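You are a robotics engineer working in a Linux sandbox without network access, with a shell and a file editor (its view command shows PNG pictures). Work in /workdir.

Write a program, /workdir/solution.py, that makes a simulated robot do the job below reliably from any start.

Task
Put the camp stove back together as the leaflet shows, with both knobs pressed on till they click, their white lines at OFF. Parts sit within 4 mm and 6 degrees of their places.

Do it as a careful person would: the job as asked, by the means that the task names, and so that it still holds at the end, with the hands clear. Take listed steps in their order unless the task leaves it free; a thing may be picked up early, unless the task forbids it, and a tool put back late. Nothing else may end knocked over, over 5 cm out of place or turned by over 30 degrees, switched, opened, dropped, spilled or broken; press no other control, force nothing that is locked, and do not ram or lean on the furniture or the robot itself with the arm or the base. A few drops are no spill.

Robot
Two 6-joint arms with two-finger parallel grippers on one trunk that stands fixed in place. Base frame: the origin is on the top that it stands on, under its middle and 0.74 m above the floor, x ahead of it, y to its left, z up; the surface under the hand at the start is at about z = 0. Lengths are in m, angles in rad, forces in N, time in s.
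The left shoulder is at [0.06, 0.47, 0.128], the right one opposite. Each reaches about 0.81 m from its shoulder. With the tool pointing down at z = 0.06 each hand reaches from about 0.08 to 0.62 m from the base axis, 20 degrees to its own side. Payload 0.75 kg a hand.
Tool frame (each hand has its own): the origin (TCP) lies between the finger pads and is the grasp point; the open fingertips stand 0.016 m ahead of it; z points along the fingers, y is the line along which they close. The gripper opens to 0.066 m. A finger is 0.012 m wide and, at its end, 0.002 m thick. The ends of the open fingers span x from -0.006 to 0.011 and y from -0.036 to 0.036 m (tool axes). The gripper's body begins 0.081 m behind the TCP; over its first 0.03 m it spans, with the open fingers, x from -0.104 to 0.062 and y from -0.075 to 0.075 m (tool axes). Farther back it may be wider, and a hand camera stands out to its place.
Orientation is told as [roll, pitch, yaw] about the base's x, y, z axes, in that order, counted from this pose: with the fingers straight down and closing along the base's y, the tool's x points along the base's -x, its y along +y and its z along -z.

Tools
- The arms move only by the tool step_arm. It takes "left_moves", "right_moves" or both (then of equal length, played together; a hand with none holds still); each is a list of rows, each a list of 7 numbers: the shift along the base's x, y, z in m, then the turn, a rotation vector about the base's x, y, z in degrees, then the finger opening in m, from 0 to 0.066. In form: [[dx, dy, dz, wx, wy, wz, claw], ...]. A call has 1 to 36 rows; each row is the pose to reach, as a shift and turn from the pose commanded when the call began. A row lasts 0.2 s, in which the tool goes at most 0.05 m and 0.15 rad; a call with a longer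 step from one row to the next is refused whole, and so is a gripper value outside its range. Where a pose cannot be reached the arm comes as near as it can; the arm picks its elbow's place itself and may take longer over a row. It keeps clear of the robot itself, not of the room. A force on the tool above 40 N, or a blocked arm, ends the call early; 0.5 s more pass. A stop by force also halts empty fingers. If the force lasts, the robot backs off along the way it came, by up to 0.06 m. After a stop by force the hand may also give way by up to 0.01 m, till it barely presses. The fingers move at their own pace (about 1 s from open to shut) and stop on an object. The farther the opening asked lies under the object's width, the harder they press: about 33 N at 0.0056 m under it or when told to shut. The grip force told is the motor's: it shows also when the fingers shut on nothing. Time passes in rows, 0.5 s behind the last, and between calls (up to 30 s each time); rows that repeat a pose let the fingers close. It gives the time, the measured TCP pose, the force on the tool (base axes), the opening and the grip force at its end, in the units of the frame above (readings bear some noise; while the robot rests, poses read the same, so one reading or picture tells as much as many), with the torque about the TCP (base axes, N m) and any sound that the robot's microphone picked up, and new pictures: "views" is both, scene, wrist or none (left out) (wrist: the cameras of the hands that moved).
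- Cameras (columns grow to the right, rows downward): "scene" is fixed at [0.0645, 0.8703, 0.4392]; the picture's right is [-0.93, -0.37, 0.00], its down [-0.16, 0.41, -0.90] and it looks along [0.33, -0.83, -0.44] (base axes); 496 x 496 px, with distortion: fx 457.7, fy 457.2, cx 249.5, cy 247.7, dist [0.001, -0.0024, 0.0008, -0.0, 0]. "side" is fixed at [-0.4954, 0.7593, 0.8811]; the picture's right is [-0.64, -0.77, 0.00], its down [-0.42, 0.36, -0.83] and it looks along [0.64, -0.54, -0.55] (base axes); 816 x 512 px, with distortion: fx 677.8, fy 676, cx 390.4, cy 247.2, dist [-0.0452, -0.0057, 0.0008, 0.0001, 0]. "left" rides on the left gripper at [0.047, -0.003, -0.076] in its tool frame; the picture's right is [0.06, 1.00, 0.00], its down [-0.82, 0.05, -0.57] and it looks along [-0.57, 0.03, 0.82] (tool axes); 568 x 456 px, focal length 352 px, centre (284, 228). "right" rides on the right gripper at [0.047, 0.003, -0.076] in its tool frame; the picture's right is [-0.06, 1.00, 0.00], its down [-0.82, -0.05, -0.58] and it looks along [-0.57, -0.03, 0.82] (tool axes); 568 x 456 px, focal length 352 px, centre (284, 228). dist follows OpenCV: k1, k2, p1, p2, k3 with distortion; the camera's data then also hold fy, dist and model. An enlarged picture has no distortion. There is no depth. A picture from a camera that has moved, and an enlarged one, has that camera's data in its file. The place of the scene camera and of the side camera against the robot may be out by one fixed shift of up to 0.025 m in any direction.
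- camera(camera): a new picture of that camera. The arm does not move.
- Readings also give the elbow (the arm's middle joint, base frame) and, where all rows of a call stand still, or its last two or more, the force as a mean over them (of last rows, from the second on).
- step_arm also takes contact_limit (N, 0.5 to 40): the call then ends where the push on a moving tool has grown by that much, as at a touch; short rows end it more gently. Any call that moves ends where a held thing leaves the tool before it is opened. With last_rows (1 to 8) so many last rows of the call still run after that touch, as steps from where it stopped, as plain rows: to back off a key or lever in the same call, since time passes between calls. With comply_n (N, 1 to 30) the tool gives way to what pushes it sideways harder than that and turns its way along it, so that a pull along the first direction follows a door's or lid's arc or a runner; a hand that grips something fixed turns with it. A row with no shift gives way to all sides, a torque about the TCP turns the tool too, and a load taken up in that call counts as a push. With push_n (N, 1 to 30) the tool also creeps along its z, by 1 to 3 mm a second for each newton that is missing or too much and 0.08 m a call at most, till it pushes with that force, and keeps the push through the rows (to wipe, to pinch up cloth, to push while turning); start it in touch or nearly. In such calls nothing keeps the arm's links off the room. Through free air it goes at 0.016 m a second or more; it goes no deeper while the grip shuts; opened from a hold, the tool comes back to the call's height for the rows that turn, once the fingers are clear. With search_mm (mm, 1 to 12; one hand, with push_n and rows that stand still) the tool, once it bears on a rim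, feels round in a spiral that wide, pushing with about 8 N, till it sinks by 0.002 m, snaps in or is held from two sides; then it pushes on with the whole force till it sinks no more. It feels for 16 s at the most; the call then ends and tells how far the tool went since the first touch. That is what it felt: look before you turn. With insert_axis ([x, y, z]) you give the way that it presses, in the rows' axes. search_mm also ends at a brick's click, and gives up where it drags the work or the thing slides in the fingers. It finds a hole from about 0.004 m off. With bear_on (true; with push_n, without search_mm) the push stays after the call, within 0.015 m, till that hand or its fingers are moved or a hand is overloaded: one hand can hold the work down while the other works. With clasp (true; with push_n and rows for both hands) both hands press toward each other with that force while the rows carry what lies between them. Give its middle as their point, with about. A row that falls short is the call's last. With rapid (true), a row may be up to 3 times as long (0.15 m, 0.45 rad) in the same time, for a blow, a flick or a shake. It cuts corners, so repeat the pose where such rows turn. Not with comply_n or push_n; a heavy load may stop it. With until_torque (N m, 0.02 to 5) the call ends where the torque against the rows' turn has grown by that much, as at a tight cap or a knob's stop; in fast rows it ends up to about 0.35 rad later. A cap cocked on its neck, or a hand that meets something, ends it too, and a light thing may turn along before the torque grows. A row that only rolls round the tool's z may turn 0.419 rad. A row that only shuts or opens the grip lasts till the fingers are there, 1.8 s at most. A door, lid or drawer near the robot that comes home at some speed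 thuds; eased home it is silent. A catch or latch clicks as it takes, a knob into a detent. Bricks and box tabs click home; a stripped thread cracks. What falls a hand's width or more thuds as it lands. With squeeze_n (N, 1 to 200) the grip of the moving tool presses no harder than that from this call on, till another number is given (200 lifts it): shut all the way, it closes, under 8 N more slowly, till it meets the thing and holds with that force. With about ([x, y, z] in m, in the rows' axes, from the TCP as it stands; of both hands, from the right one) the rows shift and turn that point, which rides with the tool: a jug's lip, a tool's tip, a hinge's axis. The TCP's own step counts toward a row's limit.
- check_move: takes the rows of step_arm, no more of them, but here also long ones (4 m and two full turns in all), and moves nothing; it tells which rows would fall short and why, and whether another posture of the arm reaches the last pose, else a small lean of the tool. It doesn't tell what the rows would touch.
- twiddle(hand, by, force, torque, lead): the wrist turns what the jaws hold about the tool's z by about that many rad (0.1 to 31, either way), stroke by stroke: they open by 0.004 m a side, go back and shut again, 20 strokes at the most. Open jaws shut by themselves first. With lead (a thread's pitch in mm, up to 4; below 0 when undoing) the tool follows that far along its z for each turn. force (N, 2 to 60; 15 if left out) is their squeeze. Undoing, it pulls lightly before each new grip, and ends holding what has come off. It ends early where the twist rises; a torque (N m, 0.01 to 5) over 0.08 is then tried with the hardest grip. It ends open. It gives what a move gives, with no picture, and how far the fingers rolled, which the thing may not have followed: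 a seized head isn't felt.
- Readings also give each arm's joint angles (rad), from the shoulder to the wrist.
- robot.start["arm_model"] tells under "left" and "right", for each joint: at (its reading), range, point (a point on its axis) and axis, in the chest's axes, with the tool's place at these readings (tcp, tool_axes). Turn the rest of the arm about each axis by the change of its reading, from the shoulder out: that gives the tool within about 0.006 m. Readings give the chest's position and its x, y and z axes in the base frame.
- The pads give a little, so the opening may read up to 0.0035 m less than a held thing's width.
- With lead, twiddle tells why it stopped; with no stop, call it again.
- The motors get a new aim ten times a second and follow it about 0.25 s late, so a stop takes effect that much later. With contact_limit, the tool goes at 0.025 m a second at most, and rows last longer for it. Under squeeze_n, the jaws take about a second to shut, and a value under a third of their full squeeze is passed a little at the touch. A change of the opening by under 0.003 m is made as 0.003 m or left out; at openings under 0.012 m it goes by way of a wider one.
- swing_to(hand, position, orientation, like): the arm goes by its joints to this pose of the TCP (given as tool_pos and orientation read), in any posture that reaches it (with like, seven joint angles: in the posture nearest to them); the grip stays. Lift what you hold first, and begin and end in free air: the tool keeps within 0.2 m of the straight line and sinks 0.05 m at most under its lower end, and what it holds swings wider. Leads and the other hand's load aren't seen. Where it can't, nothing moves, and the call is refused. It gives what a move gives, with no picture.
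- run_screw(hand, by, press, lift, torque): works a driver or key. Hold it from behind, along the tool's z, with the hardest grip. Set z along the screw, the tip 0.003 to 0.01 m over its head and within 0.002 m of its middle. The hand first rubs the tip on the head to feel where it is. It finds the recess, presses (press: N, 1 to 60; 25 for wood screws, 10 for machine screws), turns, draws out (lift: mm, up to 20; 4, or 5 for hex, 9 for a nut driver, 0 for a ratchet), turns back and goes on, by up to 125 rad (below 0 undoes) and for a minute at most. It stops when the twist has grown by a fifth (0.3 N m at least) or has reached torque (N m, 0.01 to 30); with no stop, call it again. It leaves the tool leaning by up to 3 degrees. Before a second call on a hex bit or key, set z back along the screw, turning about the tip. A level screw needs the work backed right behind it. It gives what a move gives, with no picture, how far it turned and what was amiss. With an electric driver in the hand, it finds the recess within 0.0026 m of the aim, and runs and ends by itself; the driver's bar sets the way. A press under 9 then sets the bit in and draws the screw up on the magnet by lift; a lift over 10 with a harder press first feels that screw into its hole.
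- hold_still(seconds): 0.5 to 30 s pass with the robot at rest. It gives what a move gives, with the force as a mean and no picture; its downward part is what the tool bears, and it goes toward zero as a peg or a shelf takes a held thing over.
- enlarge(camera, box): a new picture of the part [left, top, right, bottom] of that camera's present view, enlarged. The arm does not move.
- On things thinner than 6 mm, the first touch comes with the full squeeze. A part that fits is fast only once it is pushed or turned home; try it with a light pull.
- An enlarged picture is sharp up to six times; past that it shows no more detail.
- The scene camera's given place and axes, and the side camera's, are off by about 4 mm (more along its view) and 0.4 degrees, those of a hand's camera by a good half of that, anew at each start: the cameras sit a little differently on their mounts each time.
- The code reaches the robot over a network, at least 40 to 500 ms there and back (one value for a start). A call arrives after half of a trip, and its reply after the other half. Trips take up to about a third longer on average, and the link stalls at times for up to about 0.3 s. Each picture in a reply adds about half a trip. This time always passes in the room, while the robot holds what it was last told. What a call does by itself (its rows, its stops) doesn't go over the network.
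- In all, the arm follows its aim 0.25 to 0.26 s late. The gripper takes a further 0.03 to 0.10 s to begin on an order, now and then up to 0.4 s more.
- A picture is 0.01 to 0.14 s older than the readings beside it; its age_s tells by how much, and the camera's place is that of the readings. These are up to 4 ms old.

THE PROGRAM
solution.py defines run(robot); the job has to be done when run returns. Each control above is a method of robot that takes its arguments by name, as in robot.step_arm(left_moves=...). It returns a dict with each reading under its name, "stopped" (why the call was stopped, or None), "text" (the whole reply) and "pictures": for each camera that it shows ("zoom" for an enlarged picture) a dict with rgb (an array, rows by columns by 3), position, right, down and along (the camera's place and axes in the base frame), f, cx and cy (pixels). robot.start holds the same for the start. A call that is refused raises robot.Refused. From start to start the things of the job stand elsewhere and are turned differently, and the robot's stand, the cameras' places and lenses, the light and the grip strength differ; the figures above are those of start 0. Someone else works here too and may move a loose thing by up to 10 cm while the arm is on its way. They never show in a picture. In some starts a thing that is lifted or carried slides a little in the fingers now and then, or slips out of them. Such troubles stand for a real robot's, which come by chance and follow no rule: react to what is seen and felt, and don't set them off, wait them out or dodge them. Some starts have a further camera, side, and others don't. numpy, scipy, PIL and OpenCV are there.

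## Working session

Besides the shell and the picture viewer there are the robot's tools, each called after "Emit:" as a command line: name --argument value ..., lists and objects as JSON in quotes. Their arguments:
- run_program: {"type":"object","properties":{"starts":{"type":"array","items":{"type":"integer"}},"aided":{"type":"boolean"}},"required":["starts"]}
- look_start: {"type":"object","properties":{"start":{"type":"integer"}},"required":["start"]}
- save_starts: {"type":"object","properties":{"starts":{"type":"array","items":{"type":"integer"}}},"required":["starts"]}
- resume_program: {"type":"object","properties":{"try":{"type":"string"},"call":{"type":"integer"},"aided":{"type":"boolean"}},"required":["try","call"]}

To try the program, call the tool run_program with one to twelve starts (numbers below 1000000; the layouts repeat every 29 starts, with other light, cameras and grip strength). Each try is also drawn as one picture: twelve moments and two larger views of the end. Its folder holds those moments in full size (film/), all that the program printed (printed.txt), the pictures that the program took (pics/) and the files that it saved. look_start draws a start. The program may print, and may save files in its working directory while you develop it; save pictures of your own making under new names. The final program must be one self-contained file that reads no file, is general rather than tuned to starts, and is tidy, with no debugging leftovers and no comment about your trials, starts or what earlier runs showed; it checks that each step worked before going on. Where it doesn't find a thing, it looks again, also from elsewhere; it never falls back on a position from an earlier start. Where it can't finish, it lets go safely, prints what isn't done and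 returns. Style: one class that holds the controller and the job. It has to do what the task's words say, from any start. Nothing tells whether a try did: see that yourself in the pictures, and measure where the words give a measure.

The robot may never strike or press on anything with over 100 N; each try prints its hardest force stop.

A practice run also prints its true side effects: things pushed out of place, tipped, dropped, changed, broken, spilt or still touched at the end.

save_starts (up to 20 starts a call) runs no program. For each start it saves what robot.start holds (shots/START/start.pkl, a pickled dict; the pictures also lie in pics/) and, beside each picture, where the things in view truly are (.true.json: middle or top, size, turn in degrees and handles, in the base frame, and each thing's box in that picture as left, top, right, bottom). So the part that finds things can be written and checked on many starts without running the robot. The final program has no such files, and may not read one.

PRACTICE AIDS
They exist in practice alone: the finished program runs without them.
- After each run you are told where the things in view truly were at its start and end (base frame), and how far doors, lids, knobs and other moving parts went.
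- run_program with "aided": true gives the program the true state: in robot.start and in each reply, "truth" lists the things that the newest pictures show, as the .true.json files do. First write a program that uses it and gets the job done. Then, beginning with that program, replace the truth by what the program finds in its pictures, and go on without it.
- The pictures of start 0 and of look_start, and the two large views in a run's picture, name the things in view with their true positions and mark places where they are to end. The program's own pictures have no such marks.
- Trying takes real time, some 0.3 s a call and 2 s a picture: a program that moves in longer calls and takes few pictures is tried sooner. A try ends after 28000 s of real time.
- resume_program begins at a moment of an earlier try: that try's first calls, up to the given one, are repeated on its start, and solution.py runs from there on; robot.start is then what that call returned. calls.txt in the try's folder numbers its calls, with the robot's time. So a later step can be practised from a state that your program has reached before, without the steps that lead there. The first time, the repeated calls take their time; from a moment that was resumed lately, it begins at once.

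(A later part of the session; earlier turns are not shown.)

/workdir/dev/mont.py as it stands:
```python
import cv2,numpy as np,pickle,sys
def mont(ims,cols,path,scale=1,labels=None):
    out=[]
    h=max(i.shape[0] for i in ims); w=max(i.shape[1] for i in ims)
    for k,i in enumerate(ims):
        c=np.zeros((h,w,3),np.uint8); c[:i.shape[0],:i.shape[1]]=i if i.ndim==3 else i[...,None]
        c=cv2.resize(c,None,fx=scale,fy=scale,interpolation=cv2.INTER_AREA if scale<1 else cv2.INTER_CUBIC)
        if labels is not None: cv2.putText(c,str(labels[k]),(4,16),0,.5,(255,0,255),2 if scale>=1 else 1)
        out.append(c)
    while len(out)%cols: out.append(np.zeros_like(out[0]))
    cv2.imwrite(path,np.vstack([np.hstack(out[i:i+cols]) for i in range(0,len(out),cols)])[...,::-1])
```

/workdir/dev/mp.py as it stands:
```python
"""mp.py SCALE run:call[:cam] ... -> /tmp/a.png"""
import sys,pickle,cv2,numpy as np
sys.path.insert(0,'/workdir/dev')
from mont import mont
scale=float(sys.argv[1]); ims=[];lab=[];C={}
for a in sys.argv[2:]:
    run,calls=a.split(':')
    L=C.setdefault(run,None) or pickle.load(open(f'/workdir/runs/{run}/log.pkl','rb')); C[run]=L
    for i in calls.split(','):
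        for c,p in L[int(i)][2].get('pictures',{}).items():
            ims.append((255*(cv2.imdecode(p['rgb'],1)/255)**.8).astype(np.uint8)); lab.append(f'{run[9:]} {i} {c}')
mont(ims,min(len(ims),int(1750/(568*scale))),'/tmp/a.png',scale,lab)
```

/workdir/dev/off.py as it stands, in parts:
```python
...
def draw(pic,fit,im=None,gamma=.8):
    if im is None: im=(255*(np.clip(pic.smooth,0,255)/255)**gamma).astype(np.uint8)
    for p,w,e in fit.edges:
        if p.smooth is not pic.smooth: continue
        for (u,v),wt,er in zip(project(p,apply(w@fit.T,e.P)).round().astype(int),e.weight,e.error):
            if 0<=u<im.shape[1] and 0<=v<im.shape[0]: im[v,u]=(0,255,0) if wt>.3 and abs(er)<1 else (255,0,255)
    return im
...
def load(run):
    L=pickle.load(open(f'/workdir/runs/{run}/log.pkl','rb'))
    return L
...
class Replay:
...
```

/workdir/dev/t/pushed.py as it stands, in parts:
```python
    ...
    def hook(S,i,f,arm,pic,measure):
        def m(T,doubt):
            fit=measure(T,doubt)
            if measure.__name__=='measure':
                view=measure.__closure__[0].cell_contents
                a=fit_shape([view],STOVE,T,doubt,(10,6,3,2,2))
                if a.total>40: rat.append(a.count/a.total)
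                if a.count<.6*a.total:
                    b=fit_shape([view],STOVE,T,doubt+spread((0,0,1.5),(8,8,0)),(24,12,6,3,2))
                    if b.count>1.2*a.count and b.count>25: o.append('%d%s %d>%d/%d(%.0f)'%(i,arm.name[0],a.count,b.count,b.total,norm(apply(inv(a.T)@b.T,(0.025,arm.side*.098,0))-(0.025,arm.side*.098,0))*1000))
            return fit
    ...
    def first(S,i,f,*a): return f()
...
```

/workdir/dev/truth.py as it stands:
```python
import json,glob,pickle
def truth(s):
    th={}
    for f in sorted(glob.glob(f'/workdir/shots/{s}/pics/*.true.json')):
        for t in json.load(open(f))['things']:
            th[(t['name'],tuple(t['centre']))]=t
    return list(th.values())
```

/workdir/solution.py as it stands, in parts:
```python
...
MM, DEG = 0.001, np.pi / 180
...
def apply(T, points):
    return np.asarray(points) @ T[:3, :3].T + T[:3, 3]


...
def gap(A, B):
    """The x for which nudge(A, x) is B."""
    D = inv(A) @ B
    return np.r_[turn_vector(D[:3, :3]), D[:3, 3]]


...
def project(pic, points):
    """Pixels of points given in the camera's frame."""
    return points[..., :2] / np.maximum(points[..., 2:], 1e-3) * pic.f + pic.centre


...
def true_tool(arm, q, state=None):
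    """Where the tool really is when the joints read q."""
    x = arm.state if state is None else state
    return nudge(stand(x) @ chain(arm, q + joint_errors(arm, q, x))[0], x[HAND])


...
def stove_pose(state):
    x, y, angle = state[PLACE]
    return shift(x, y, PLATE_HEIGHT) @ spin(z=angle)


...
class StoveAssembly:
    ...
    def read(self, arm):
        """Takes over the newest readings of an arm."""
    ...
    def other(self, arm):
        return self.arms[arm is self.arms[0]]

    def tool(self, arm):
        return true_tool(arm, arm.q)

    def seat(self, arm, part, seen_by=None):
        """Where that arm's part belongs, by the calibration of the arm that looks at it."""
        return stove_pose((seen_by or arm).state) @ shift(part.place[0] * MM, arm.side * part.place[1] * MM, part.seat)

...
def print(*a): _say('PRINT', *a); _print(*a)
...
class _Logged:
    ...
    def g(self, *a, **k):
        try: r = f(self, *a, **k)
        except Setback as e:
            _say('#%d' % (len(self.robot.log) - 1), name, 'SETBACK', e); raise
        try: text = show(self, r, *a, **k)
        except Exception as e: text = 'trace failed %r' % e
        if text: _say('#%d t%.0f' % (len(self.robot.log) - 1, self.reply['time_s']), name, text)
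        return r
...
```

```bash
cd /workdir; for s in 1 4 9 7 13 15; do echo == $s; grep -E "COVER|PRINT|stand_aside" runs/031_start$s/trace.txt | sed -E 's/Setback with the//; s/  +/ /g' | cut -c1-110; done; grep -v -E "^# placed|SETBACK| False$" runs/031_start15/trace.txt | sed -E 's/  +/ /g' | awk '/plan left drip/{p=1} p' | head -50 | cut -c1-170
```

```text
== 1
COVER left flame ring [84.2 18.5]
#173 t268 stand_aside [398.5 295.3 2.3] tilt 2 head 2
COVER right burner disc [ 48.9 -20.9]
#292 t449 stand_aside [ 261.3 -357.3 3.7] tilt 3 head 0
== 4
PRINT left drip ring: it is not where it was
COVER left flame ring [11. 37.1]
#188 t245 stand_aside [474.8 332.1 2.8] tilt 3 head 8
PRINT right flame ring: it slipped out of the fingers
COVER right burner disc [-25.1 -7. ]
#318 t412 stand_aside [ 341.8 -310.2 2.8] tilt 4 head -3
== 9
COVER left flame ring [46.7 0.7]
#174 t235 stand_aside [385. 281.3 2.1] tilt 3 head 1
COVER right burner disc [49.9 -9.7]
#291 t389 stand_aside [ 274.4 -368.4 2.3] tilt 4 head 2
== 7
COVER left flame ring [37.3 -1.9]
#178 t254 stand_aside [447.9 274.6 3. ] tilt 3 head 2
COVER right burner disc [-5.2 -3.6]
COVER FAILED it slipped out of the fingers
#287 t412 stand_aside [ 280.9 -373.5 18.4] tilt 11 head -3
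== 13
PRINT right burner base: it is not where it was
COVER left flame ring [75.2 7.8]
#175 t222 stand_aside [401.7 287.2 2.2] tilt 3 head 3
COVER right burner disc [ -2.4 -46.7]
#294 t363 stand_aside [ 296. -364.2 2.8] tilt 3 head -0
== 15
PRINT left drip ring: it would not go into its seat
PRINT left burner base: it is not where it was
COVER left flame ring [54.7 8. ]
#302 t368 stand_aside [397.7 243.3 2.7] tilt 3 head -0
COVER right burner disc [25. -8.6]
#432 t530 stand_aside [ 294.5 -438. 2. ] tilt 4 head -3
#16 t26 plan left drip ring w4 lean -0 pick -30 place -30
#18 t34 inspect [258.2 254.8 4.9] tilt 0 head 0
#18 t34 plan left drip ring w4 lean -0 pick -30 place -30
#20 t37 refit m0.63 [257.3 254. 6.4] tilt 1 head 0
#26 t43 approach short -1.6 aside 0.5
#30 t49 sight_stove left no: n 23/71
#30 t49 measure_held True seen- m0.68 w2.9 rot[-0.8 1.9 0.4] pos[ -6.5 -57. -22.3] off rot[-0.6 2.9 0.4] pos[-3.3 0.1 36.3]
#35 t54 approach short -0.7 aside 0.7
#36 t55 sight_stove left no: n 25/74
#36 t55 measure_held True seen- m0.69 w2.9 rot[-0.9 1.8 0.4] pos[ -6.4 -57. -22.4] off rot[-0.3 -0.2 0.3] pos[ 0.6 -0.2 19.3]
#41 t60 approach short -1.6 aside 0.2
#46 t64 sight_stove left no: n 11/32
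#46 t64 measure_held False seen- m0.26 w3.6 rot[-0.9 1.8 0.4] pos[ -6.4 -57. -22.4] off rot[-0.9 -2.5 0.6] pos[2.5 0.3 4.6]
#46 t64 insert FAILED
#48 t67 sight_stove left no: n 22/95
#48 t67 measure_held True seen- m0.67 w2.9 rot[-1.4 2. 0.4] pos[ -6.4 -57.1 -21.9] off rot[-0.8 -1.7 0.9] pos[ 1.4 1.4 34.9]
#50 t69 approach short -0.3 aside 0.1
#51 t70 sight_stove left no: n 20/62
#51 t70 measure_held True seen- m0.38 w2.9 rot[-1.4 1. 0.4] pos[ -6.5 -57.2 -20.7] off rot[ 0.1 -0.4 -0.3] pos[ 0.1 -0.2 20.8]
#54 t73 approach short -0.4 aside 0.9
#59 t77 sight_stove left no: n 5/27
#59 t77 measure_held False seen- m0.22 w4.8 rot[-1.4 1. 0.4] pos[ -6.5 -57.2 -20.7] off rot[-0.3 -0.4 0. ] pos[2.5 0.5 0.2]
#63 t82 sight_stove left no: n 66/168
#63 t82 plan left drip ring w4 lean -0 pick -89 place -75
#65 t86 inspect [408.3 19.6 62. ] tilt 1 head -29
#65 t86 plan left drip ring w4 lean -0 pick -14 place -30
#68 t92 refit m0.54 [406.7 19.4 61.5] tilt 2 head -29
#69 t93 approach short -2.9 aside 2.4
#73 t98 sight_stove left no: n 24/65
#73 t98 measure_held True seen- m0.65 w4.3 rot[-0. -0.3 0. ] pos[ -1.7 -57.4 -20.4] off rot[-0.1 0.5 -0.2] pos[-0.8 3.6 40.6]
#77 t102 approach short -8.4 aside 0.8
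#78 t103 sight_stove left no: n 6/26
#78 t103 measure_held True seen- m0.23 w4.3 rot[-0.8 -0.1 0. ] pos[ -1.9 -57.5 -20. ] off rot[-0.5 1.5 -0.2] pos[-0.7 -0.1 11.2]
#78 t103 approach short -1.8 aside 0.7
#83 t108 measure_held False seen- m0.29 w4.8 rot[-0.8 -0.1 0. ] pos[ -1.9 -57.5 -20. ] off rot[-1.3 -0.2 -0.4] pos[1.3 0.4 5.7]
#83 t108 insert FAILED
#85 t110 sight_stove left no: n 13/48
#85 t110 measure_held True seen- m0.68 w4.3 rot[-0.3 -1.5 0. ] pos[ -1.7 -57.4 -19.7] off rot[-0.5 -1.1 0.2] pos[ 0.3 0.9 35.5]
#88 t113 approach short -2.5 aside 2.3
#89 t114 sight_stove left no: n 13/36
#89 t114 measure_held True seen- m0.69 w4.3 rot[-0.7 -1. 0.1] pos[ -1.6 -57.5 -20.2] off rot[-0.7 0.5 -0.4] pos[ 2.4 -0.7 16.5]
#91 t116 approach short -4.6 aside 2.4
#91 t116 insert FAILED
#93 t118 sight_stove left no: n 30/102
#93 t118 measure_held True seen- m0.47 w4.3 rot[ 1.4 -0.6 0.4] pos[ -2.2 -56.2 -17.8] off rot[2.3 0.1 0.5] pos[ 2.7 0.3 52.8]
#96 t121 approach short 0.8 aside 0.4
#97 t122 sight_stove left no: n 5/31
#97 t122 measure_held True seen- m0.52 w4.3 rot[ 2.3 -4.4 0.7] pos[ -1.7 -56.9 -18.3] off rot[ 0.8 -4.3 0.1] pos[ 0.7 -0.3 20.6]
#102 t127 approach short -0.5 aside 0.4
#107 t131 measure_held False seen- m0.20 w5.3 rot[ 2.3 -4.4 0.7] pos[ -1.7 -56.9 -18.3] off rot[ 0.4 0.5 -0.1] pos[ 3.5 -0. 3.8]
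```

```bash
cd /workdir && head -1 runs/031_start15/trace.txt; grep -v -E "^# placed|SETBACK| False$" runs/031_start15/trace.txt | sed -E 's/  +/ /g' | awk '/^#107 /{p=1} p' | head -60 | cut -c1-150 | grep -v approach; python dev/mp.py 0.75 031_start15:2,4,6,30,36,46,63,65
```

```text
#6 t10 calibrate [(3, array([385.3, -76.1,  18.6])), (3, array([372.9, -85.9,   1.3]))]
#107 t131 measure_held False seen- m0.20 w5.3 rot[ 2.3 -4.4 0.7] pos[ -1.7 -56.9 -18.3] off rot[ 0.4 0.5 -0.1] pos[ 3.5 -0. 3.8]
#107 t131 insert FAILED
#109 t134 sight_stove left no: n 2/26
#109 t134 measure_held True seen- m0.64 w4.3 rot[ 1.3 -4.5 0.6] pos[ -1.1 -57.1 -19.1] off rot[ 0.5 3.2 -0.2] pos[-3. 0.2 16.4]
#110 t135 measure_held True seen- m0.63 w4.3 rot[ 0.8 -3.9 0.5] pos[ -1.1 -57.2 -19.4] off rot[-0.1 3.9 -0.2] pos[-3. 0. 16.3]
#117 t142 measure_held True seen- m0.41 w4.6 rot[ -1.1 -14.8 0.5] pos[ 0.2 -57.2 -14.8] off rot[ -2.5 -13.2 0.4] pos[ 5.2 0.4 10.9]
#117 t142 insert FAILED
PRINT Setback with the left drip ring: it would not go into its seat
#133 t159 plan left drip ring w4 lean -10 pick -44 place -60
#135 t162 inspect [407.6 20.4 65.5] tilt 1 head -14
#135 t162 plan left drip ring w4 lean -0 pick -89 place -75
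#138 t168 refit m0.59 [409. 19.2 62.6] tilt 1 head -14
#145 t175 measure_held True seen+ m0.71 w2.9 rot[-0.8 -0.2 0.1] pos[ -3.5 58.2 -25.6] off rot[-0.7 0.4 0.2] pos[-6.9 -5. 37.5]
#151 t181 measure_held True seen+ m0.71 w2.9 rot[-0.6 -0.1 0.8] pos[ -3.5 58.2 -25.6] off rot[0. 0.3 1. ] pos[ 0.4 0.3 21.9]
#157 t186 measure_held True seen+ m0.30 w2.9 rot[ 0.5 -1.4 1. ] pos[ -4. 57.2 -23.2] off rot[ 0.9 -1. -0. ] pos[-0.4 0.2 0.6]
#162 t194 install DONE left drip ring
#162 t194 plan right drip ring w4 lean -0 pick 0 place 30
#164 t197 inspect [ 332.9 -403.2 7.6] tilt 0 head 0
#164 t197 plan right drip ring w4 lean -0 pick 0 place 30
#166 t200 refit m0.61 [ 333.5 -403.1 8. ] tilt 2 head 0
#174 t211 measure_held True seen+ m0.72 w3.8 rot[ 0.3 0.5 -0.4] pos[ 0.4 57.2 -23. ] off rot[-0.1 1.4 -0.5] pos[ 1.5 -1.6 35.6]
#177 t214 sight_stove right no: n 27/45
#177 t214 measure_held True seen- m0.72 w3.8 rot[ 0.4 0.6 -0.4] pos[ 0.4 57.2 -23.1] off rot[0. 0.4 0.3] pos[-0.3 0.2 17.5]
#183 t220 measure_held True seen- m0.35 w3.8 rot[ 1.3 1.7 -0.5] pos[ 0.8 57.4 -21.3] off rot[ 1.1 -0.7 -0.5] pos[-0. -0.2 0.5]
#188 t226 install DONE right drip ring
#188 t226 plan left burner base w48 lean 10 pick -34 place 75
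#190 t229 inspect [209.8 374.4 1. ] tilt 11 head -4
#190 t229 plan left burner base w48 lean 10 pick -18 place 75
PRINT Setback with the left burner base: it is not where it was
#198 t240 search left burner base [162.9 346.1 -2. ] tilt 2 head 5
#198 t240 plan left burner base w48 lean 10 pick -55 place 75
#200 t244 inspect [162.1 345.9 -1.2] tilt 0 head 5
#200 t244 plan left burner base w48 lean 10 pick -55 place 75
#202 t248 refit m0.80 [162.1 346. -1.4] tilt 0 head 5
#210 t260 measure_held True seen+ m0.75 w45.8 rot[ -0.4 -10.2 -0. ] pos[ -1.7 -0.1 -23.8] off rot[ 1.2 -1.5 0.5] pos[ 1.9 2.6 43.6]
#213 t263 measure_held True seen+ m0.82 w45.8 rot[ -0.4 -10. -0. ] pos[ -1.7 -0.1 -23.8] off rot[-0.1 0.3 -0.4] pos[-0.2 0.7 21.7]
#227 t276 sight_stove left no: n 45/59
#227 t276 measure_held True seen- m0.76 w45.8 rot[-0.3 -9.8 -0. ] pos[ -1.8 -0.1 -23.8] off rot[0. 0.3 0.3] pos[ 0.6 0.7 -1.3]
#232 t284 install DONE left burner base
#232 t284 plan right burner base w48 lean -0 pick -8 place 45
#234 t288 inspect [ 253.1 -515.6 7. ] tilt 0 head -8
#234 t288 plan right burner base w48 lean -0 pick -8 place 45
#236 t290 refit m0.67 [ 253.6 -515.9 6.7] tilt 1 head -8
#243 t300 measure_held True seen+ m0.33 w45.8 rot[-0.1 1.7 0. ] pos[ -2.6 -0.1 -23.5] off rot[-0.4 3.2 0.4] pos[-1.8 0.2 40.9]
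#248 t305 measure_held True seen+ m0.32 w45.8 rot[ 0.9 1.5 -0. ] pos[ -2.6 0. -23.5] off rot[ 0.9 -0.9 0.1] pos[-0.8 0.8 21.3]
```

View /tmp/a.png

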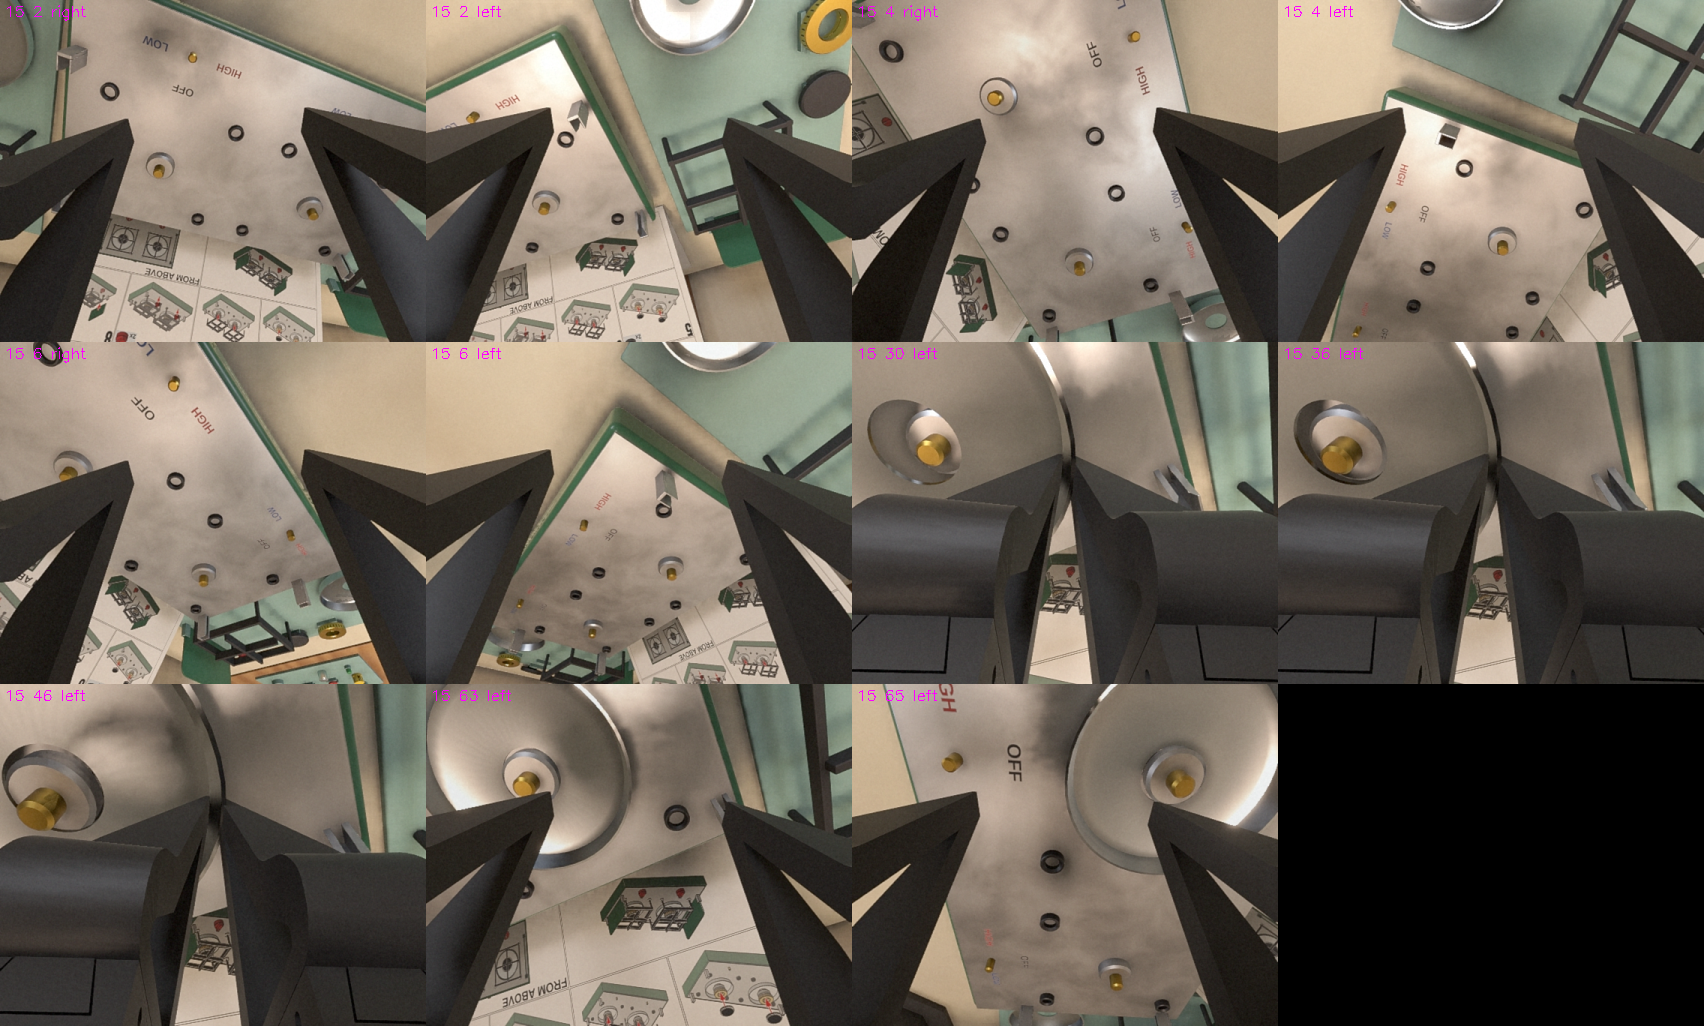

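```bash
cd /workdir && cat dev/ds.py dev/harvest2.py; sed -n '/^class Replay/,$p' dev/off.py
```

```text
exec(open('/workdir/dev/off.py').read())
PART={p.name:p for p in PARTS}
class Run:
    def __init__(s,run):
        s.run=run; s.L=load(run); s.E=pickle.load(open(f'/workdir/data/{run}.pkl','rb'))
        s.S=StoveAssembly(Rec(start=dec(s.L[0][2]))); s.arms={a.name:a for a in s.S.arms}
        s.looks={(e['i'],e['arm']):e for e in s.E if e['what']=='look'}
    def setup(s,e):
        a=s.arms[e['arm']]; a.state,a.doubt,a.mount,a.sightings=e['state'].copy(),e['doubt'].copy(),e['mount'],3
        a.loose={n:Rec(part=PART[n],T=T.copy(),pictures=[]) for n,T in e['loose'].items()}; a.misled=[]; a.last_seen=e.get('last')
        for b,names in zip(s.S.arms,e['placed']): b.placed={n:PART[n] for n in names}
        return a
    def pic(s,a,i):
        s.S.reply=dec(s.L[i][2]); s.S.read(a); return s.S.picture(a)
    def view(s,e,i=None):
        a=s.setup(e); p=s.pic(a,e['i'] if i is None else i); return p,s.S.camera(a,p)
RUNS=sorted(os.path.basename(f)[:-4] for f in glob.glob('/workdir/data/0*.pkl'))
def P(T): return '%s t%.0f h%.0f'%(np.round(T[:3,3]*1000,1),tilt(T)/DEG,heading(T)/DEG)
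def crop(pic,fit,T,cam,part,half=90,zoom=2):
    im=draw(pic,fit); u,v=project(pic,apply(inv(cam)@T,(0,0,part.height/2))).round().astype(int)
    im=np.pad(im,((half+300,half+300),(half+300,half+300),(0,0))); u,v=np.clip([u,v],-299,[567+299,455+299])+300
    return cv2.resize(im[v:v+2*half,u:u+2*half],None,fx=zoom,fy=zoom,interpolation=cv2.INTER_NEAREST)
"""harvest2.py EXTRA RUN...: looks of runs that had a dev extra"""
exec(open('/workdir/dev/off.py').read())
for run in sys.argv[1:]:
    text=open(f'/workdir/runs/{run}/solution.py').read()
    head,rest=text.split('# ======== development only'); G={}; exec(compile(head,run,'exec'),G); G['_say']=lambda *a:None; G['print']=G['_say']
    extra=rest[rest.index("open('trace.txt'"):].split('\n',1)[1]; G['_job']=lambda r:G['StoveAssembly'](r).run(); exec(extra,G)
    R=Replay(load(run)); R.log=[]; C=G['StoveAssembly']; out=[]
    def snap(S,arm,what,**k):
        out.append(dict(i=R.i,arm=arm.name,what=what,q=arm.q.copy(),width=arm.width,state=arm.state.copy(),doubt=arm.doubt.copy(),mount=arm.mount.copy(),
            loose={n:it.T.copy() for n,it in arm.loose.items()},placed=[list(a.placed) for a in S.arms],last=arm.last_seen,**k))
    def wrap(name,before,after):
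        f=getattr(C,name)
        def g(S,*a,**k):
            c=before(S,*a)
            try: r=f(S,*a,**k)
            except Exception: after(S,c,None,*a); raise
            after(S,c,(r,),*a); return r
        setattr(C,name,g)
    wrap('picture',lambda *a:0,lambda S,c,r,arm,*a:snap(S,arm,'look'))
    wrap('sight_stove',lambda *a:0,lambda S,c,r,arm,*a:snap(S,arm,'look'))
    for n in('refit','inspect'): wrap(n,lambda S,arm,item:(item.T.copy(),R.i+1),lambda S,c,r,arm,item,n=n:(snap(S,arm,n,part=item.part.name,before=c[0],**({'after':item.T.copy()} if r else {})),out[-1].update(i=c[1])))
    try: G['_job'](R)
    except StopIteration: pass
    pickle.dump(out,open(f'/workdir/data/{run}.pkl','wb')); print(run,len(out))
class Replay:
    class Refused(Exception): pass
    def __init__(s,L): s.L=L; s.i=0; s.start=dec(L[0][2])
    def __getattr__(s,name):
        def call(**k):
            s.i+=1
            if s.i>=len(s.L) or s.L[s.i][0]!=name: raise StopIteration(s.i)
            if 'refused' in s.L[s.i][2]: raise s.Refused(s.L[s.i][2]['refused'])
            return dec(s.L[s.i][2])
        return call
def replay(run,hooks={},own=True):
    """hooks: method name -> f(S,i,orig,*args)"""
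    if own:
        text=open(f'/workdir/runs/{run}/solution.py').read().split('# ======== development only')[0]; G={}; exec(compile(text,run,'exec'),G)
    else: G={}; exec(compile(src,'solution_all','exec'),G)
    G['print']=lambda *a,**k:None
    R=Replay(load(run)); C=G['StoveAssembly']
    for n,h in hooks.items():
        def mk(f,h): return lambda S,*a,**k: h(S,R.i,lambda:f(S,*a,**k),*a,**k)
        setattr(C,n,mk(getattr(C,n),h))
    S=C(R)
    try: S.run()
    except StopIteration as e: print('replay ended at',e)
    return S
```

```bash
cd /workdir && cat > dev/t/hole.py <<'E'
"""shadow calibration with see-through holes; compares in-seat misfit"""
exec(open('/workdir/dev/off.py').read())
import copy
def mk_cov(G,minr):
    def covered(pic, things, margin=3):
        mask = np.zeros_like(pic.hidden)
        for shape, T in things:
            for s in shape:
                pieces=[s.corners]
                if s.profile is not None and s.profile[:,0].min()>minr:
                    c=s.corners.reshape(len(s.profile),-1,3); pieces=[np.vstack([c[:,k-1],c[:,k]]) for k in range(c.shape[1])]
                for p in pieces:
                    points = apply(T, p); points = points[points[:, 2] > 5 * MM]
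                    if len(points) > 2: cv2.fillConvexPoly(mask, cv2.convexHull(project(pic, points).round().astype(np.int32)), 1)
        return Rec(**{**vars(pic), 'hidden': pic.hidden | cv2.dilate(mask, np.ones((2 * margin + 1,) * 2))})
    return covered
def do(run,minr,upto):
    text=open(f'/workdir/runs/{run}/solution.py').read()
    head,rest=text.split('# ======== development only'); G={}; exec(compile(head,run,'exec'),G); G['_say']=lambda *a:None; G['print']=G['_say']
    extra=rest[rest.index("open('trace.txt'"):].split('\n',1)[1]; G['_job']=lambda r:G['StoveAssembly'](r).run(); G['_trace']=lambda *a:0; exec(extra,G)
    R=Replay(load(run)); C=G['StoveAssembly']; old=G['covered']; new=mk_cov(G,minr); sh={}; ss=C.sight_stove; mh=C.measure_held; seen={}
    def swap(S):
        for a in S.arms:
            t=sh.setdefault(a.name,(a.state.copy(),a.doubt.copy())); sh[a.name]=(a.state,a.doubt); a.state,a.doubt=t
    def sight(S,arm,pic):
        swap(S); G['covered']=new; r2=ss(S,arm,pic); G['covered']=old; swap(S)
        r=ss(S,arm,pic); seen[0]='-+'[int(r)]+'-+'[int(r2)]; return r
    def meas(S,arm,w):
        r=mh(S,arm,w); h=arm.held
        if PARTS.index(PART[h.part.name])>upto: raise KeyboardInterrupt
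        def off():
            D=inv(S.seat(arm,h.part))@S.tool(arm)@h.T; return D[:3,3]*1000
        a=off(); swap(S); b=off(); swap(S)
        print(run,R.i,arm.name[0],h.part.name.replace(' ','_'),seen[0],*np.round(a,1),*np.round(b,1))
        return r
    C.sight_stove,C.measure_held=sight,meas
    try: G['_job'](R)
    except (StopIteration,KeyboardInterrupt): pass
PART={p.name:p for p in PARTS}
PARTS_=PARTS
class _L(list):
    def index(s,x): return [i for i,p in enumerate(s) if p is x][0]
PARTS=_L(PARTS)
for run in sys.argv[3:]: do(run,float(sys.argv[1])*MM,int(sys.argv[2]))
E
time OMP_NUM_THREADS=1 python dev/t/hole.py 15 1 031_start15
```

```text
031_start15 30 l drip_ring -- -2.8 1.8 36.3 -2.8 1.8 36.3
031_start15 36 l drip_ring -- 0.4 -0.5 19.3 0.4 -0.5 19.3
031_start15 46 l drip_ring -- 2.3 -0.9 4.6 2.3 -0.9 4.6
031_start15 48 l drip_ring -- 1.9 0.5 34.9 1.9 0.5 34.9
031_start15 51 l drip_ring -- -0.0 -0.2 20.8 -0.0 -0.2 20.8
031_start15 59 l drip_ring -- 2.5 -0.8 0.2 2.5 -0.8 0.2
031_start15 73 l drip_ring -- 1.2 3.5 40.6 1.2 3.5 40.6
031_start15 78 l drip_ring -- -0.7 0.2 11.2 -0.7 0.2 11.2
031_start15 83 l drip_ring -- 1.3 -0.3 5.7 1.3 -0.3 5.7
031_start15 85 l drip_ring -- 0.7 0.6 35.5 0.7 0.6 35.5
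031_start15 89 l drip_ring -- 1.7 -1.8 16.5 1.7 -1.8 16.5
031_start15 93 l drip_ring -- 2.5 -1.1 52.8 2.5 -1.1 52.8
031_start15 97 l drip_ring -- 0.5 -0.6 20.6 0.5 -0.6 20.6
031_start15 107 l drip_ring -- 3.0 -1.7 3.8 3.0 -1.7 3.8
031_start15 109 l drip_ring -- -2.5 1.7 16.4 -2.5 1.7 16.4
031_start15 110 l drip_ring -- -2.6 1.5 16.3 -2.6 1.5 16.3
031_start15 117 l drip_ring -- 4.7 -2.3 10.9 4.7 -2.3 10.9
031_start15 145 l drip_ring +- -6.6 5.4 37.5 -2.0 -1.8 39.8
031_start15 151 l drip_ring +- 0.4 -0.3 21.9 5.1 -7.4 24.2
031_start15 157 l drip_ring +- 0.1 0.4 0.6 4.6 -6.8 3.1
031_start15 174 r drip_ring ++ 2.1 -0.7 35.6 2.0 -0.5 35.8
031_start15 177 r drip_ring -+ -0.4 0.0 17.5 -0.4 0.2 17.8
031_start15 183 r drip_ring -- 0.0 -0.2 0.5 -0.0 0.0 0.7
031_start15 210 l burner_base ++ -2.0 2.5 43.6 -2.1 2.4 43.3
031_start15 213 l burner_base ++ -0.7 -0.0 21.7 -0.8 0.0 21.6
031_start15 227 l burner_base -- -0.5 0.8 -1.3 -0.7 0.9 -1.4
031_start15 243 r burner_base ++ -1.4 -1.2 40.9 -1.4 -1.1 40.9
031_start15 248 r burner_base ++ -1.1 0.0 21.3 -1.1 0.1 21.3
031_start15 258 r burner_base ++ 0.6 0.3 -1.0 0.6 0.4 -1.0
real	0m24.982s
user	0m25.059s
sys	0m0.219s
```

```bash
cd /workdir && cat > dev/t/first.py <<'E'
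"""how far the seat moves (camera-relative) with the first good close sightings"""
exec(open('/workdir/dev/off.py').read())
def do(run):
    text=open(f'/workdir/runs/{run}/solution.py').read()
    head,rest=text.split('# ======== development only'); G={}; exec(compile(head,run,'exec'),G); G['_say']=lambda *a:None; G['print']=G['_say']
    extra=rest[rest.index("open('trace.txt'"):].split('\n',1)[1]; G['_job']=lambda r:G['StoveAssembly'](r).run(); G['_trace']=lambda *a:0; exec(extra,G)
    R=Replay(load(run)); C=G['StoveAssembly']; mh=C.measure_held; first={}; out={}
    def rel(S,arm,q,x): return (inv(true_tool(arm,q,x))@stove_pose(x)@[.025,arm.side*.098,0.01,1])[:3]
    def meas(S,arm,w):
        if arm.name not in first: first[arm.name]=(arm.q.copy(),arm.state.copy(),arm.doubt.copy())
        if arm.held.part.name=='flame ring':
            for a in S.arms:
                q,x,D=first[a.name]; J=np.array([rel(S,a,q,x+e)-rel(S,a,q,x) for e in 1e-5*np.eye(len(x))]).T/1e-5
                print(run,a.name,'err',(rel(S,a,q,a.state)-rel(S,a,q,x))*1000,'sd',np.sqrt(np.diag(J@D@J.T))*1000,flush=True)
            raise KeyboardInterrupt
        return mh(S,arm,w)
    C.measure_held=meas
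    try: G['_job'](R)
    except (StopIteration,KeyboardInterrupt): pass
for run in sys.argv[1:]: do(run)
E
R=($(ls runs | grep -E "^02[56]|^031")); (OMP_NUM_THREADS=1 python dev/t/first.py ${R[@]:0:15} > /tmp/f1.txt 2>&1 & OMP_NUM_THREADS=1 python dev/t/first.py ${R[@]:15} > /tmp/f2.txt 2>&1; wait); cat /tmp/f1.txt /tmp/f2.txt
```

```text
025_start58 left err [-0.36 -0.1   0.73] sd [0.4  0.48 0.7 ]
025_start58 right err [-0.12  0.17 -0.22] sd [0.47 0.33 0.42]
025_start60 left err [-0.23 -0.33 -1.49] sd [0.41 0.5  0.75]
025_start60 right err [ 0.4   0.22 -0.01] sd [0.45 0.35 0.45]
025_start61 left err [-0.02 -0.28 -0.33] sd [0.4  0.39 0.52]
025_start61 right err [-0.35  0.91 -0.81] sd [0.37 0.4  0.56]
025_start62 left err [ 0.57  0.26 -0.08] sd [0.39 0.39 0.52]
025_start62 right err [ 0.17  0.82 -0.32] sd [0.38 0.49 0.63]
025_start64 left err [-0.18 -0.57 -0.39] sd [0.4  0.4  0.55]
025_start64 right err [-0.13 -0.17 -0.22] sd [0.38 0.48 0.64]
025_start65 left err [-0.31  0.43  0.81] sd [8.22 8.23 0.64]
025_start65 right err [-1.29 -0.28 -0.41] sd [1.07 0.62 0.34]
025_start68 left err [-0.24 -0.17  0.83] sd [0.43 0.47 0.73]
025_start68 right err [0.   0.63 0.11] sd [0.39 0.37 0.44]
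025_start70 left err [0.22 0.16 0.18] sd [0.43 0.36 0.42]
025_start70 right err [-0.16 -0.12  0.24] sd [0.41 0.4  0.5 ]
025_start71 left err [ 0.18 -0.16  0.27] sd [0.48 0.5  0.83]
025_start71 right err [ 0.16  0.21 -0.22] sd [0.48 0.35 0.43]
025_start72 left err [ 0.33 -0.38  0.59] sd [0.37 0.4  0.54]
025_start72 right err [0.32 1.29 0.16] sd [0.54 0.62 0.56]
025_start74 left err [ 0.5  -0.88 -0.19] sd [0.41 0.47 0.73]
025_start74 right err [ 0.37  0.41 -0.01] sd [0.5  0.35 0.43]
025_start75 left err [-0.38  0.01 -0.6 ] sd [0.44 0.45 0.59]
025_start75 right err [-0.1   0.12 -0.21] sd [0.53 0.31 0.35]
026_start59 left err [-0.55  0.08 -0.04] sd [0.41 0.48 0.7 ]
026_start59 right err [ 0.22 -0.15 -0.02] sd [0.44 0.36 0.44]
026_start63 left err [-0.29 -0.65  0.05] sd [8.32 8.13 0.67]
026_start63 right err [-1.03  0.02 -0.89] sd [1.02 0.5  0.43]
026_start66 left err [-0.03 -0.25 -0.53] sd [0.38 0.39 0.54]
026_start66 right err [-0.43  1.04 -0.32] sd [0.38 0.46 0.59]
026_start67 left err [-0.4  -0.15 -0.26] sd [0.44 0.48 0.68]
026_start67 right err [0.45 0.49 0.16] sd [0.41 0.34 0.45]
026_start73 left err [-1.4   1.44 -3.28] sd [0.51 0.89 0.99]
026_start73 right err [-0.33 -0.07 -0.02] sd [0.45 0.31 0.37]
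026_start76 left err [ 0.29 -0.44  0.34] sd [0.39 0.45 0.69]
026_start76 right err [-0.19  0.32 -0.17] sd [0.49 0.35 0.43]
026_start77 left err [-0.01 -0.39 -0.86] sd [0.38 0.43 0.66]
026_start77 right err [ 0.54 -0.46 -0.8 ] sd [0.49 0.38 0.46]
026_start78 left err [ 0.36 -0.   -0.05] sd [8.32 8.13 0.46]
026_start78 right err [-2.47  3.39  0.08] sd [2.23 1.14 0.48]
026_start79 left err [ 0.34 -0.35  0.3 ] sd [8.22 8.24 0.71]
026_start79 right err [-2.4   0.41 -0.86] sd [1.08 0.51 0.47]
026_start81 left err [-0.42 -0.32  0.18] sd [0.38 0.46 0.7 ]
026_start81 right err [0.24 0.73 0.13] sd [0.53 0.33 0.41]
026_start82 left err [ 0.35 -0.    0.88] sd [0.43 0.5  0.71]
026_start82 right err [ 0.22  0.41 -0.27] sd [0.51 0.35 0.43]
026_start86 left err [-3.48 -0.18 -0.03] sd [1.12 0.77 0.39]
026_start86 right err [-0.92  0.53 -0.45] sd [8.22 8.28 0.61]
031_start1 left err [-0.67 -0.26  0.01] sd [0.38 0.44 0.68]
031_start1 right err [-0.23 -0.07 -0.39] sd [0.45 0.35 0.43]
031_start13 left err [ 0.14 -0.31  0.71] sd [0.42 0.48 0.7 ]
031_start13 right err [ 0.06  0.44 -0.15] sd [0.48 0.34 0.43]
031_start15 left err [-7.1  -3.65 -2.3 ] sd [1.61 1.44 0.93]
031_start15 right err [-0.83 -0.1  -0.06] sd [8.43 8.04 0.38]
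031_start4 left err [ 0.59 -0.35  0.25] sd [0.41 0.43 0.5 ]
031_start4 right err [-0.25  0.72 -0.41] sd [0.36 0.43 0.59]
031_start7 left err [-0.41  0.48  0.19] sd [8.33 8.12 0.62]
031_start7 right err [-2.6  -0.37 -0.42] sd [1.11 0.65 0.35]
031_start9 left err [-0.81 -0.02 -0.07] sd [0.43 0.49 0.76]
031_start9 right err [0.42 0.29 0.14] sd [0.45 0.34 0.44]
```

```bash
cd /workdir && cat dev/t/pushed.py | head -30; cat > dev/t/pushed2.py <<'E'
exec(open('/workdir/dev/off.py').read())
def do(run):
    text=open(f'/workdir/runs/{run}/solution.py').read()
    head,rest=text.split('# ======== development only'); G={}; exec(compile(head,run,'exec'),G); G['_say']=lambda *a:None; G['print']=G['_say']
    extra=rest[rest.index("open('trace.txt'"):].split('\n',1)[1]; G['_job']=lambda r:G['StoveAssembly'](r).run(); G['_trace']=lambda *a:0; exec(extra,G)
    R=Replay(load(run)); C=G['StoveAssembly']; ss=C.sight_stove; fs=G['fit_shape']; F=[]
    def fit(*a,**k):
        f=fs(*a,**k); F.append((a,f)); return f
    def sight(S,arm,pic):
        G['fit_shape']=fit; F.clear(); o=S.other(arm); d=o.doubt[17,17]
        r=ss(S,arm,pic); G['fit_shape']=fs
        if len(F)>1 and len(F[1][0][4])==5:
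            (a,f),(b,p)=F[:2]; g=gap(a[2],p.T); fired=o.doubt[17,17]>d+1e-5
            if fired or p.count>max(1.15*f.count,40):
                print(run,R.i,arm.name[0],'FIRED' if fired else '     ','%.0f/%d -> %.0f/%d sup %.2f'%(f.count,f.total,p.count,p.total,p.support),g[:3]/DEG,g[3:]/MM,'sd',np.sqrt(np.diag(a[3]))[3:]/MM,flush=True)
                if fired: cv2.imwrite(f'/tmp/pushed/{run}_{R.i}_{len(glob.glob("/tmp/pushed/*"))}.png',draw(b[0][0][0],p)[...,::-1])
        return r
    C.sight_stove=sight
    try: G['_job'](R)
    except (StopIteration,KeyboardInterrupt): pass
np.set_printoptions(precision=1)
for run in sys.argv[1:]: do(run)
E
mkdir -p /tmp/pushed; rm -f /tmp/pushed/*; R=($(ls runs | grep -E "^02[56]|^031")); (OMP_NUM_THREADS=1 timeout 570 python dev/t/pushed2.py ${R[@]:0:15} > /tmp/f1.txt 2>&1 & OMP_NUM_THREADS=1 timeout 570 python dev/t/pushed2.py ${R[@]:15} > /tmp/f2.txt 2>&1; wait); cat /tmp/f1.txt /tmp/f2.txt
```

```text
exec(open('/workdir/dev/off.py').read())
for run in sys.argv[1:]:
    o=[];rat=[]
    def hook(S,i,f,arm,pic,measure):
        def m(T,doubt):
            fit=measure(T,doubt)
            if measure.__name__=='measure':
                view=measure.__closure__[0].cell_contents
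                a=fit_shape([view],STOVE,T,doubt,(10,6,3,2,2))
                if a.total>40: rat.append(a.count/a.total)
                if a.count<.6*a.total:
                    b=fit_shape([view],STOVE,T,doubt+spread((0,0,1.5),(8,8,0)),(24,12,6,3,2))
                    if b.count>1.2*a.count and b.count>25: o.append('%d%s %d>%d/%d(%.0f)'%(i,arm.name[0],a.count,b.count,b.total,norm(apply(inv(a.T)@b.T,(0.025,arm.side*.098,0))-(0.025,arm.side*.098,0))*1000))
            return fit
        return type(S).learn0(S,arm,pic,m)
    def first(S,i,f,*a): return f()
    import types
    text=open(f'/workdir/runs/{run}/solution.py').read().split('# ======== development only')[0]; G={}; exec(compile(text,run,'exec'),G); G['print']=lambda *a:None
    R=Replay(load(run)); R.L=R.L[:520]; C=G['StoveAssembly']; C.learn0=C.learn; C.learn=lambda S,*a: hook(S,R.i,None,*a)
    try: C(R).run()
    except StopIteration: pass
    print(run,np.percentile(rat,(2,10,50,90)),' '.join(o[:16]))
025_start58 53 r       41/69 -> 49/69 sup 0.72 [ 0.  -0.   0.2] [-0.5  0.1  0.1] sd [0.5 0.5 0.5]
025_start62 38 l       57/102 -> 68/103 sup 0.66 [-0.   0.  -1.2] [-3.1  2.  -0. ] sd [0.4 0.3 0.4]
025_start65 16 r FIRED 32/60 -> 57/72 sup 0.78 [ 0.  -0.   1.3] [-3.8 -1.5  0. ] sd [0.7 0.6 0.7]
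025_start72 40 l FIRED 51/90 -> 65/92 sup 0.71 [-0.   0.  -1.5] [-4.5  2.2 -0. ] sd [0.4 0.3 0.4]
026_start59 60 r       36/62 -> 49/62 sup 0.79 [ 0.  -0.   0.6] [-2.5 -0.6  0.1] sd [0.5 0.3 0.4]
026_start63 16 r FIRED 84/133 -> 107/133 sup 0.80 [0.  0.  1.5] [-3.7 -1.4  0.1] sd [0.7 0.7 0.7]
026_start63 36 l       47/89 -> 56/90 sup 0.62 [ 0.  -0.  -1.2] [-3.6  1.8  0. ] sd [0.8 0.5 0.4]
026_start63 56 r       53/99 -> 63/100 sup 0.63 [ 0.  -0.  -0.9] [ 3.3  1.4 -0. ] sd [1.1 0.6 0.5]
026_start63 314 r       63/104 -> 76/103 sup 0.74 [0.  0.  1.9] [-5.3 -3.5  0.1] sd [0.7 0.4 0.7]
026_start77 16 r       87/134 -> 107/136 sup 0.79 [-0.   0.   1.7] [-4.3 -2.8 -0.1] sd [0.7 0.7 0.8]
026_start77 31 l       74/122 -> 89/121 sup 0.73 [ 0.  -0.  -0.9] [-2.7  1.5  0.1] sd [0.4 0.3 0.4]
026_start77 37 l       43/86 -> 53/86 sup 0.62 [-0.  -0.  -1.3] [-3.4  1.8  0. ] sd [0.4 0.3 0.4]
026_start78 16 r FIRED 37/62 -> 60/76 sup 0.78 [ 0.   0.  -0.3] [ 2.1 -4.1  0.1] sd [0.8 0.7 0.8]
026_start79 16 r FIRED 85/136 -> 107/134 sup 0.80 [-0.   0.   1.8] [-4.7 -3.  -0.1] sd [0.7 0.7 0.7]
026_start81 55 r       35/61 -> 46/60 sup 0.77 [ 0.  -0.   0.3] [-1.7  0.2  0.1] sd [0.6 0.5 0.5]
026_start82 78 r       39/67 -> 45/66 sup 0.68 [ 0. -0.  0.] [-0.6  0.4  0.1] sd [0.6 0.5 0.6]
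026_start86 16 l FIRED 38/64 -> 55/66 sup 0.83 [-0.   0.  -2.2] [-5.9  4.2  0.1] sd [0.7 0.6 0.8]
026_start86 45 l FIRED 20/63 -> 57/70 sup 0.81 [0.  0.  2.2] [ 5.4 -4.1 -0. ] sd [1.5 1.  0.5]
031_start1 36 l       56/106 -> 65/105 sup 0.62 [-0.  -0.  -1.3] [-3.8  1.7  0. ] sd [0.4 0.3 0.4]
031_start13 55 r FIRED 56/87 -> 71/86 sup 0.83 [ 0.  -0.   0.2] [-1.1  0.4  0.1] sd [0.5 0.5 0.6]
031_start15 16 l FIRED 24/42 -> 68/75 sup 0.91 [ 0.  0. -0.] [-4.   5.4 -0.5] sd [1.3 0.8 1.2]
031_start15 63 l       23/177 -> 66/168 sup 0.39 [-0.1 -0.1  1.7] [ 7.3 -6.9  1.5] sd [1.8 1.3 1. ]
031_start15 145 l FIRED 16/91 -> 73/97 sup 0.75 [-0.2 -0.1  0. ] [ 4.8 -7.3  2.6] sd [2.2 1.4 1.1]
031_start15 227 l       24/59 -> 45/59 sup 0.77 [-0.   0.  -3.2] [-9.5  5.   0. ] sd [0.3 0.3 0.5]
031_start7 16 r FIRED 38/78 -> 60/79 sup 0.76 [0.  0.  2.1] [-5.9 -2.8  0.1] sd [0.7 0.6 0.7]
031_start7 73 r FIRED 105/385 -> 311/416 sup 0.75 [ 0.1  0.  -2.1] [5.1 2.6 0.5] sd [1.4 0.9 0.4]
```

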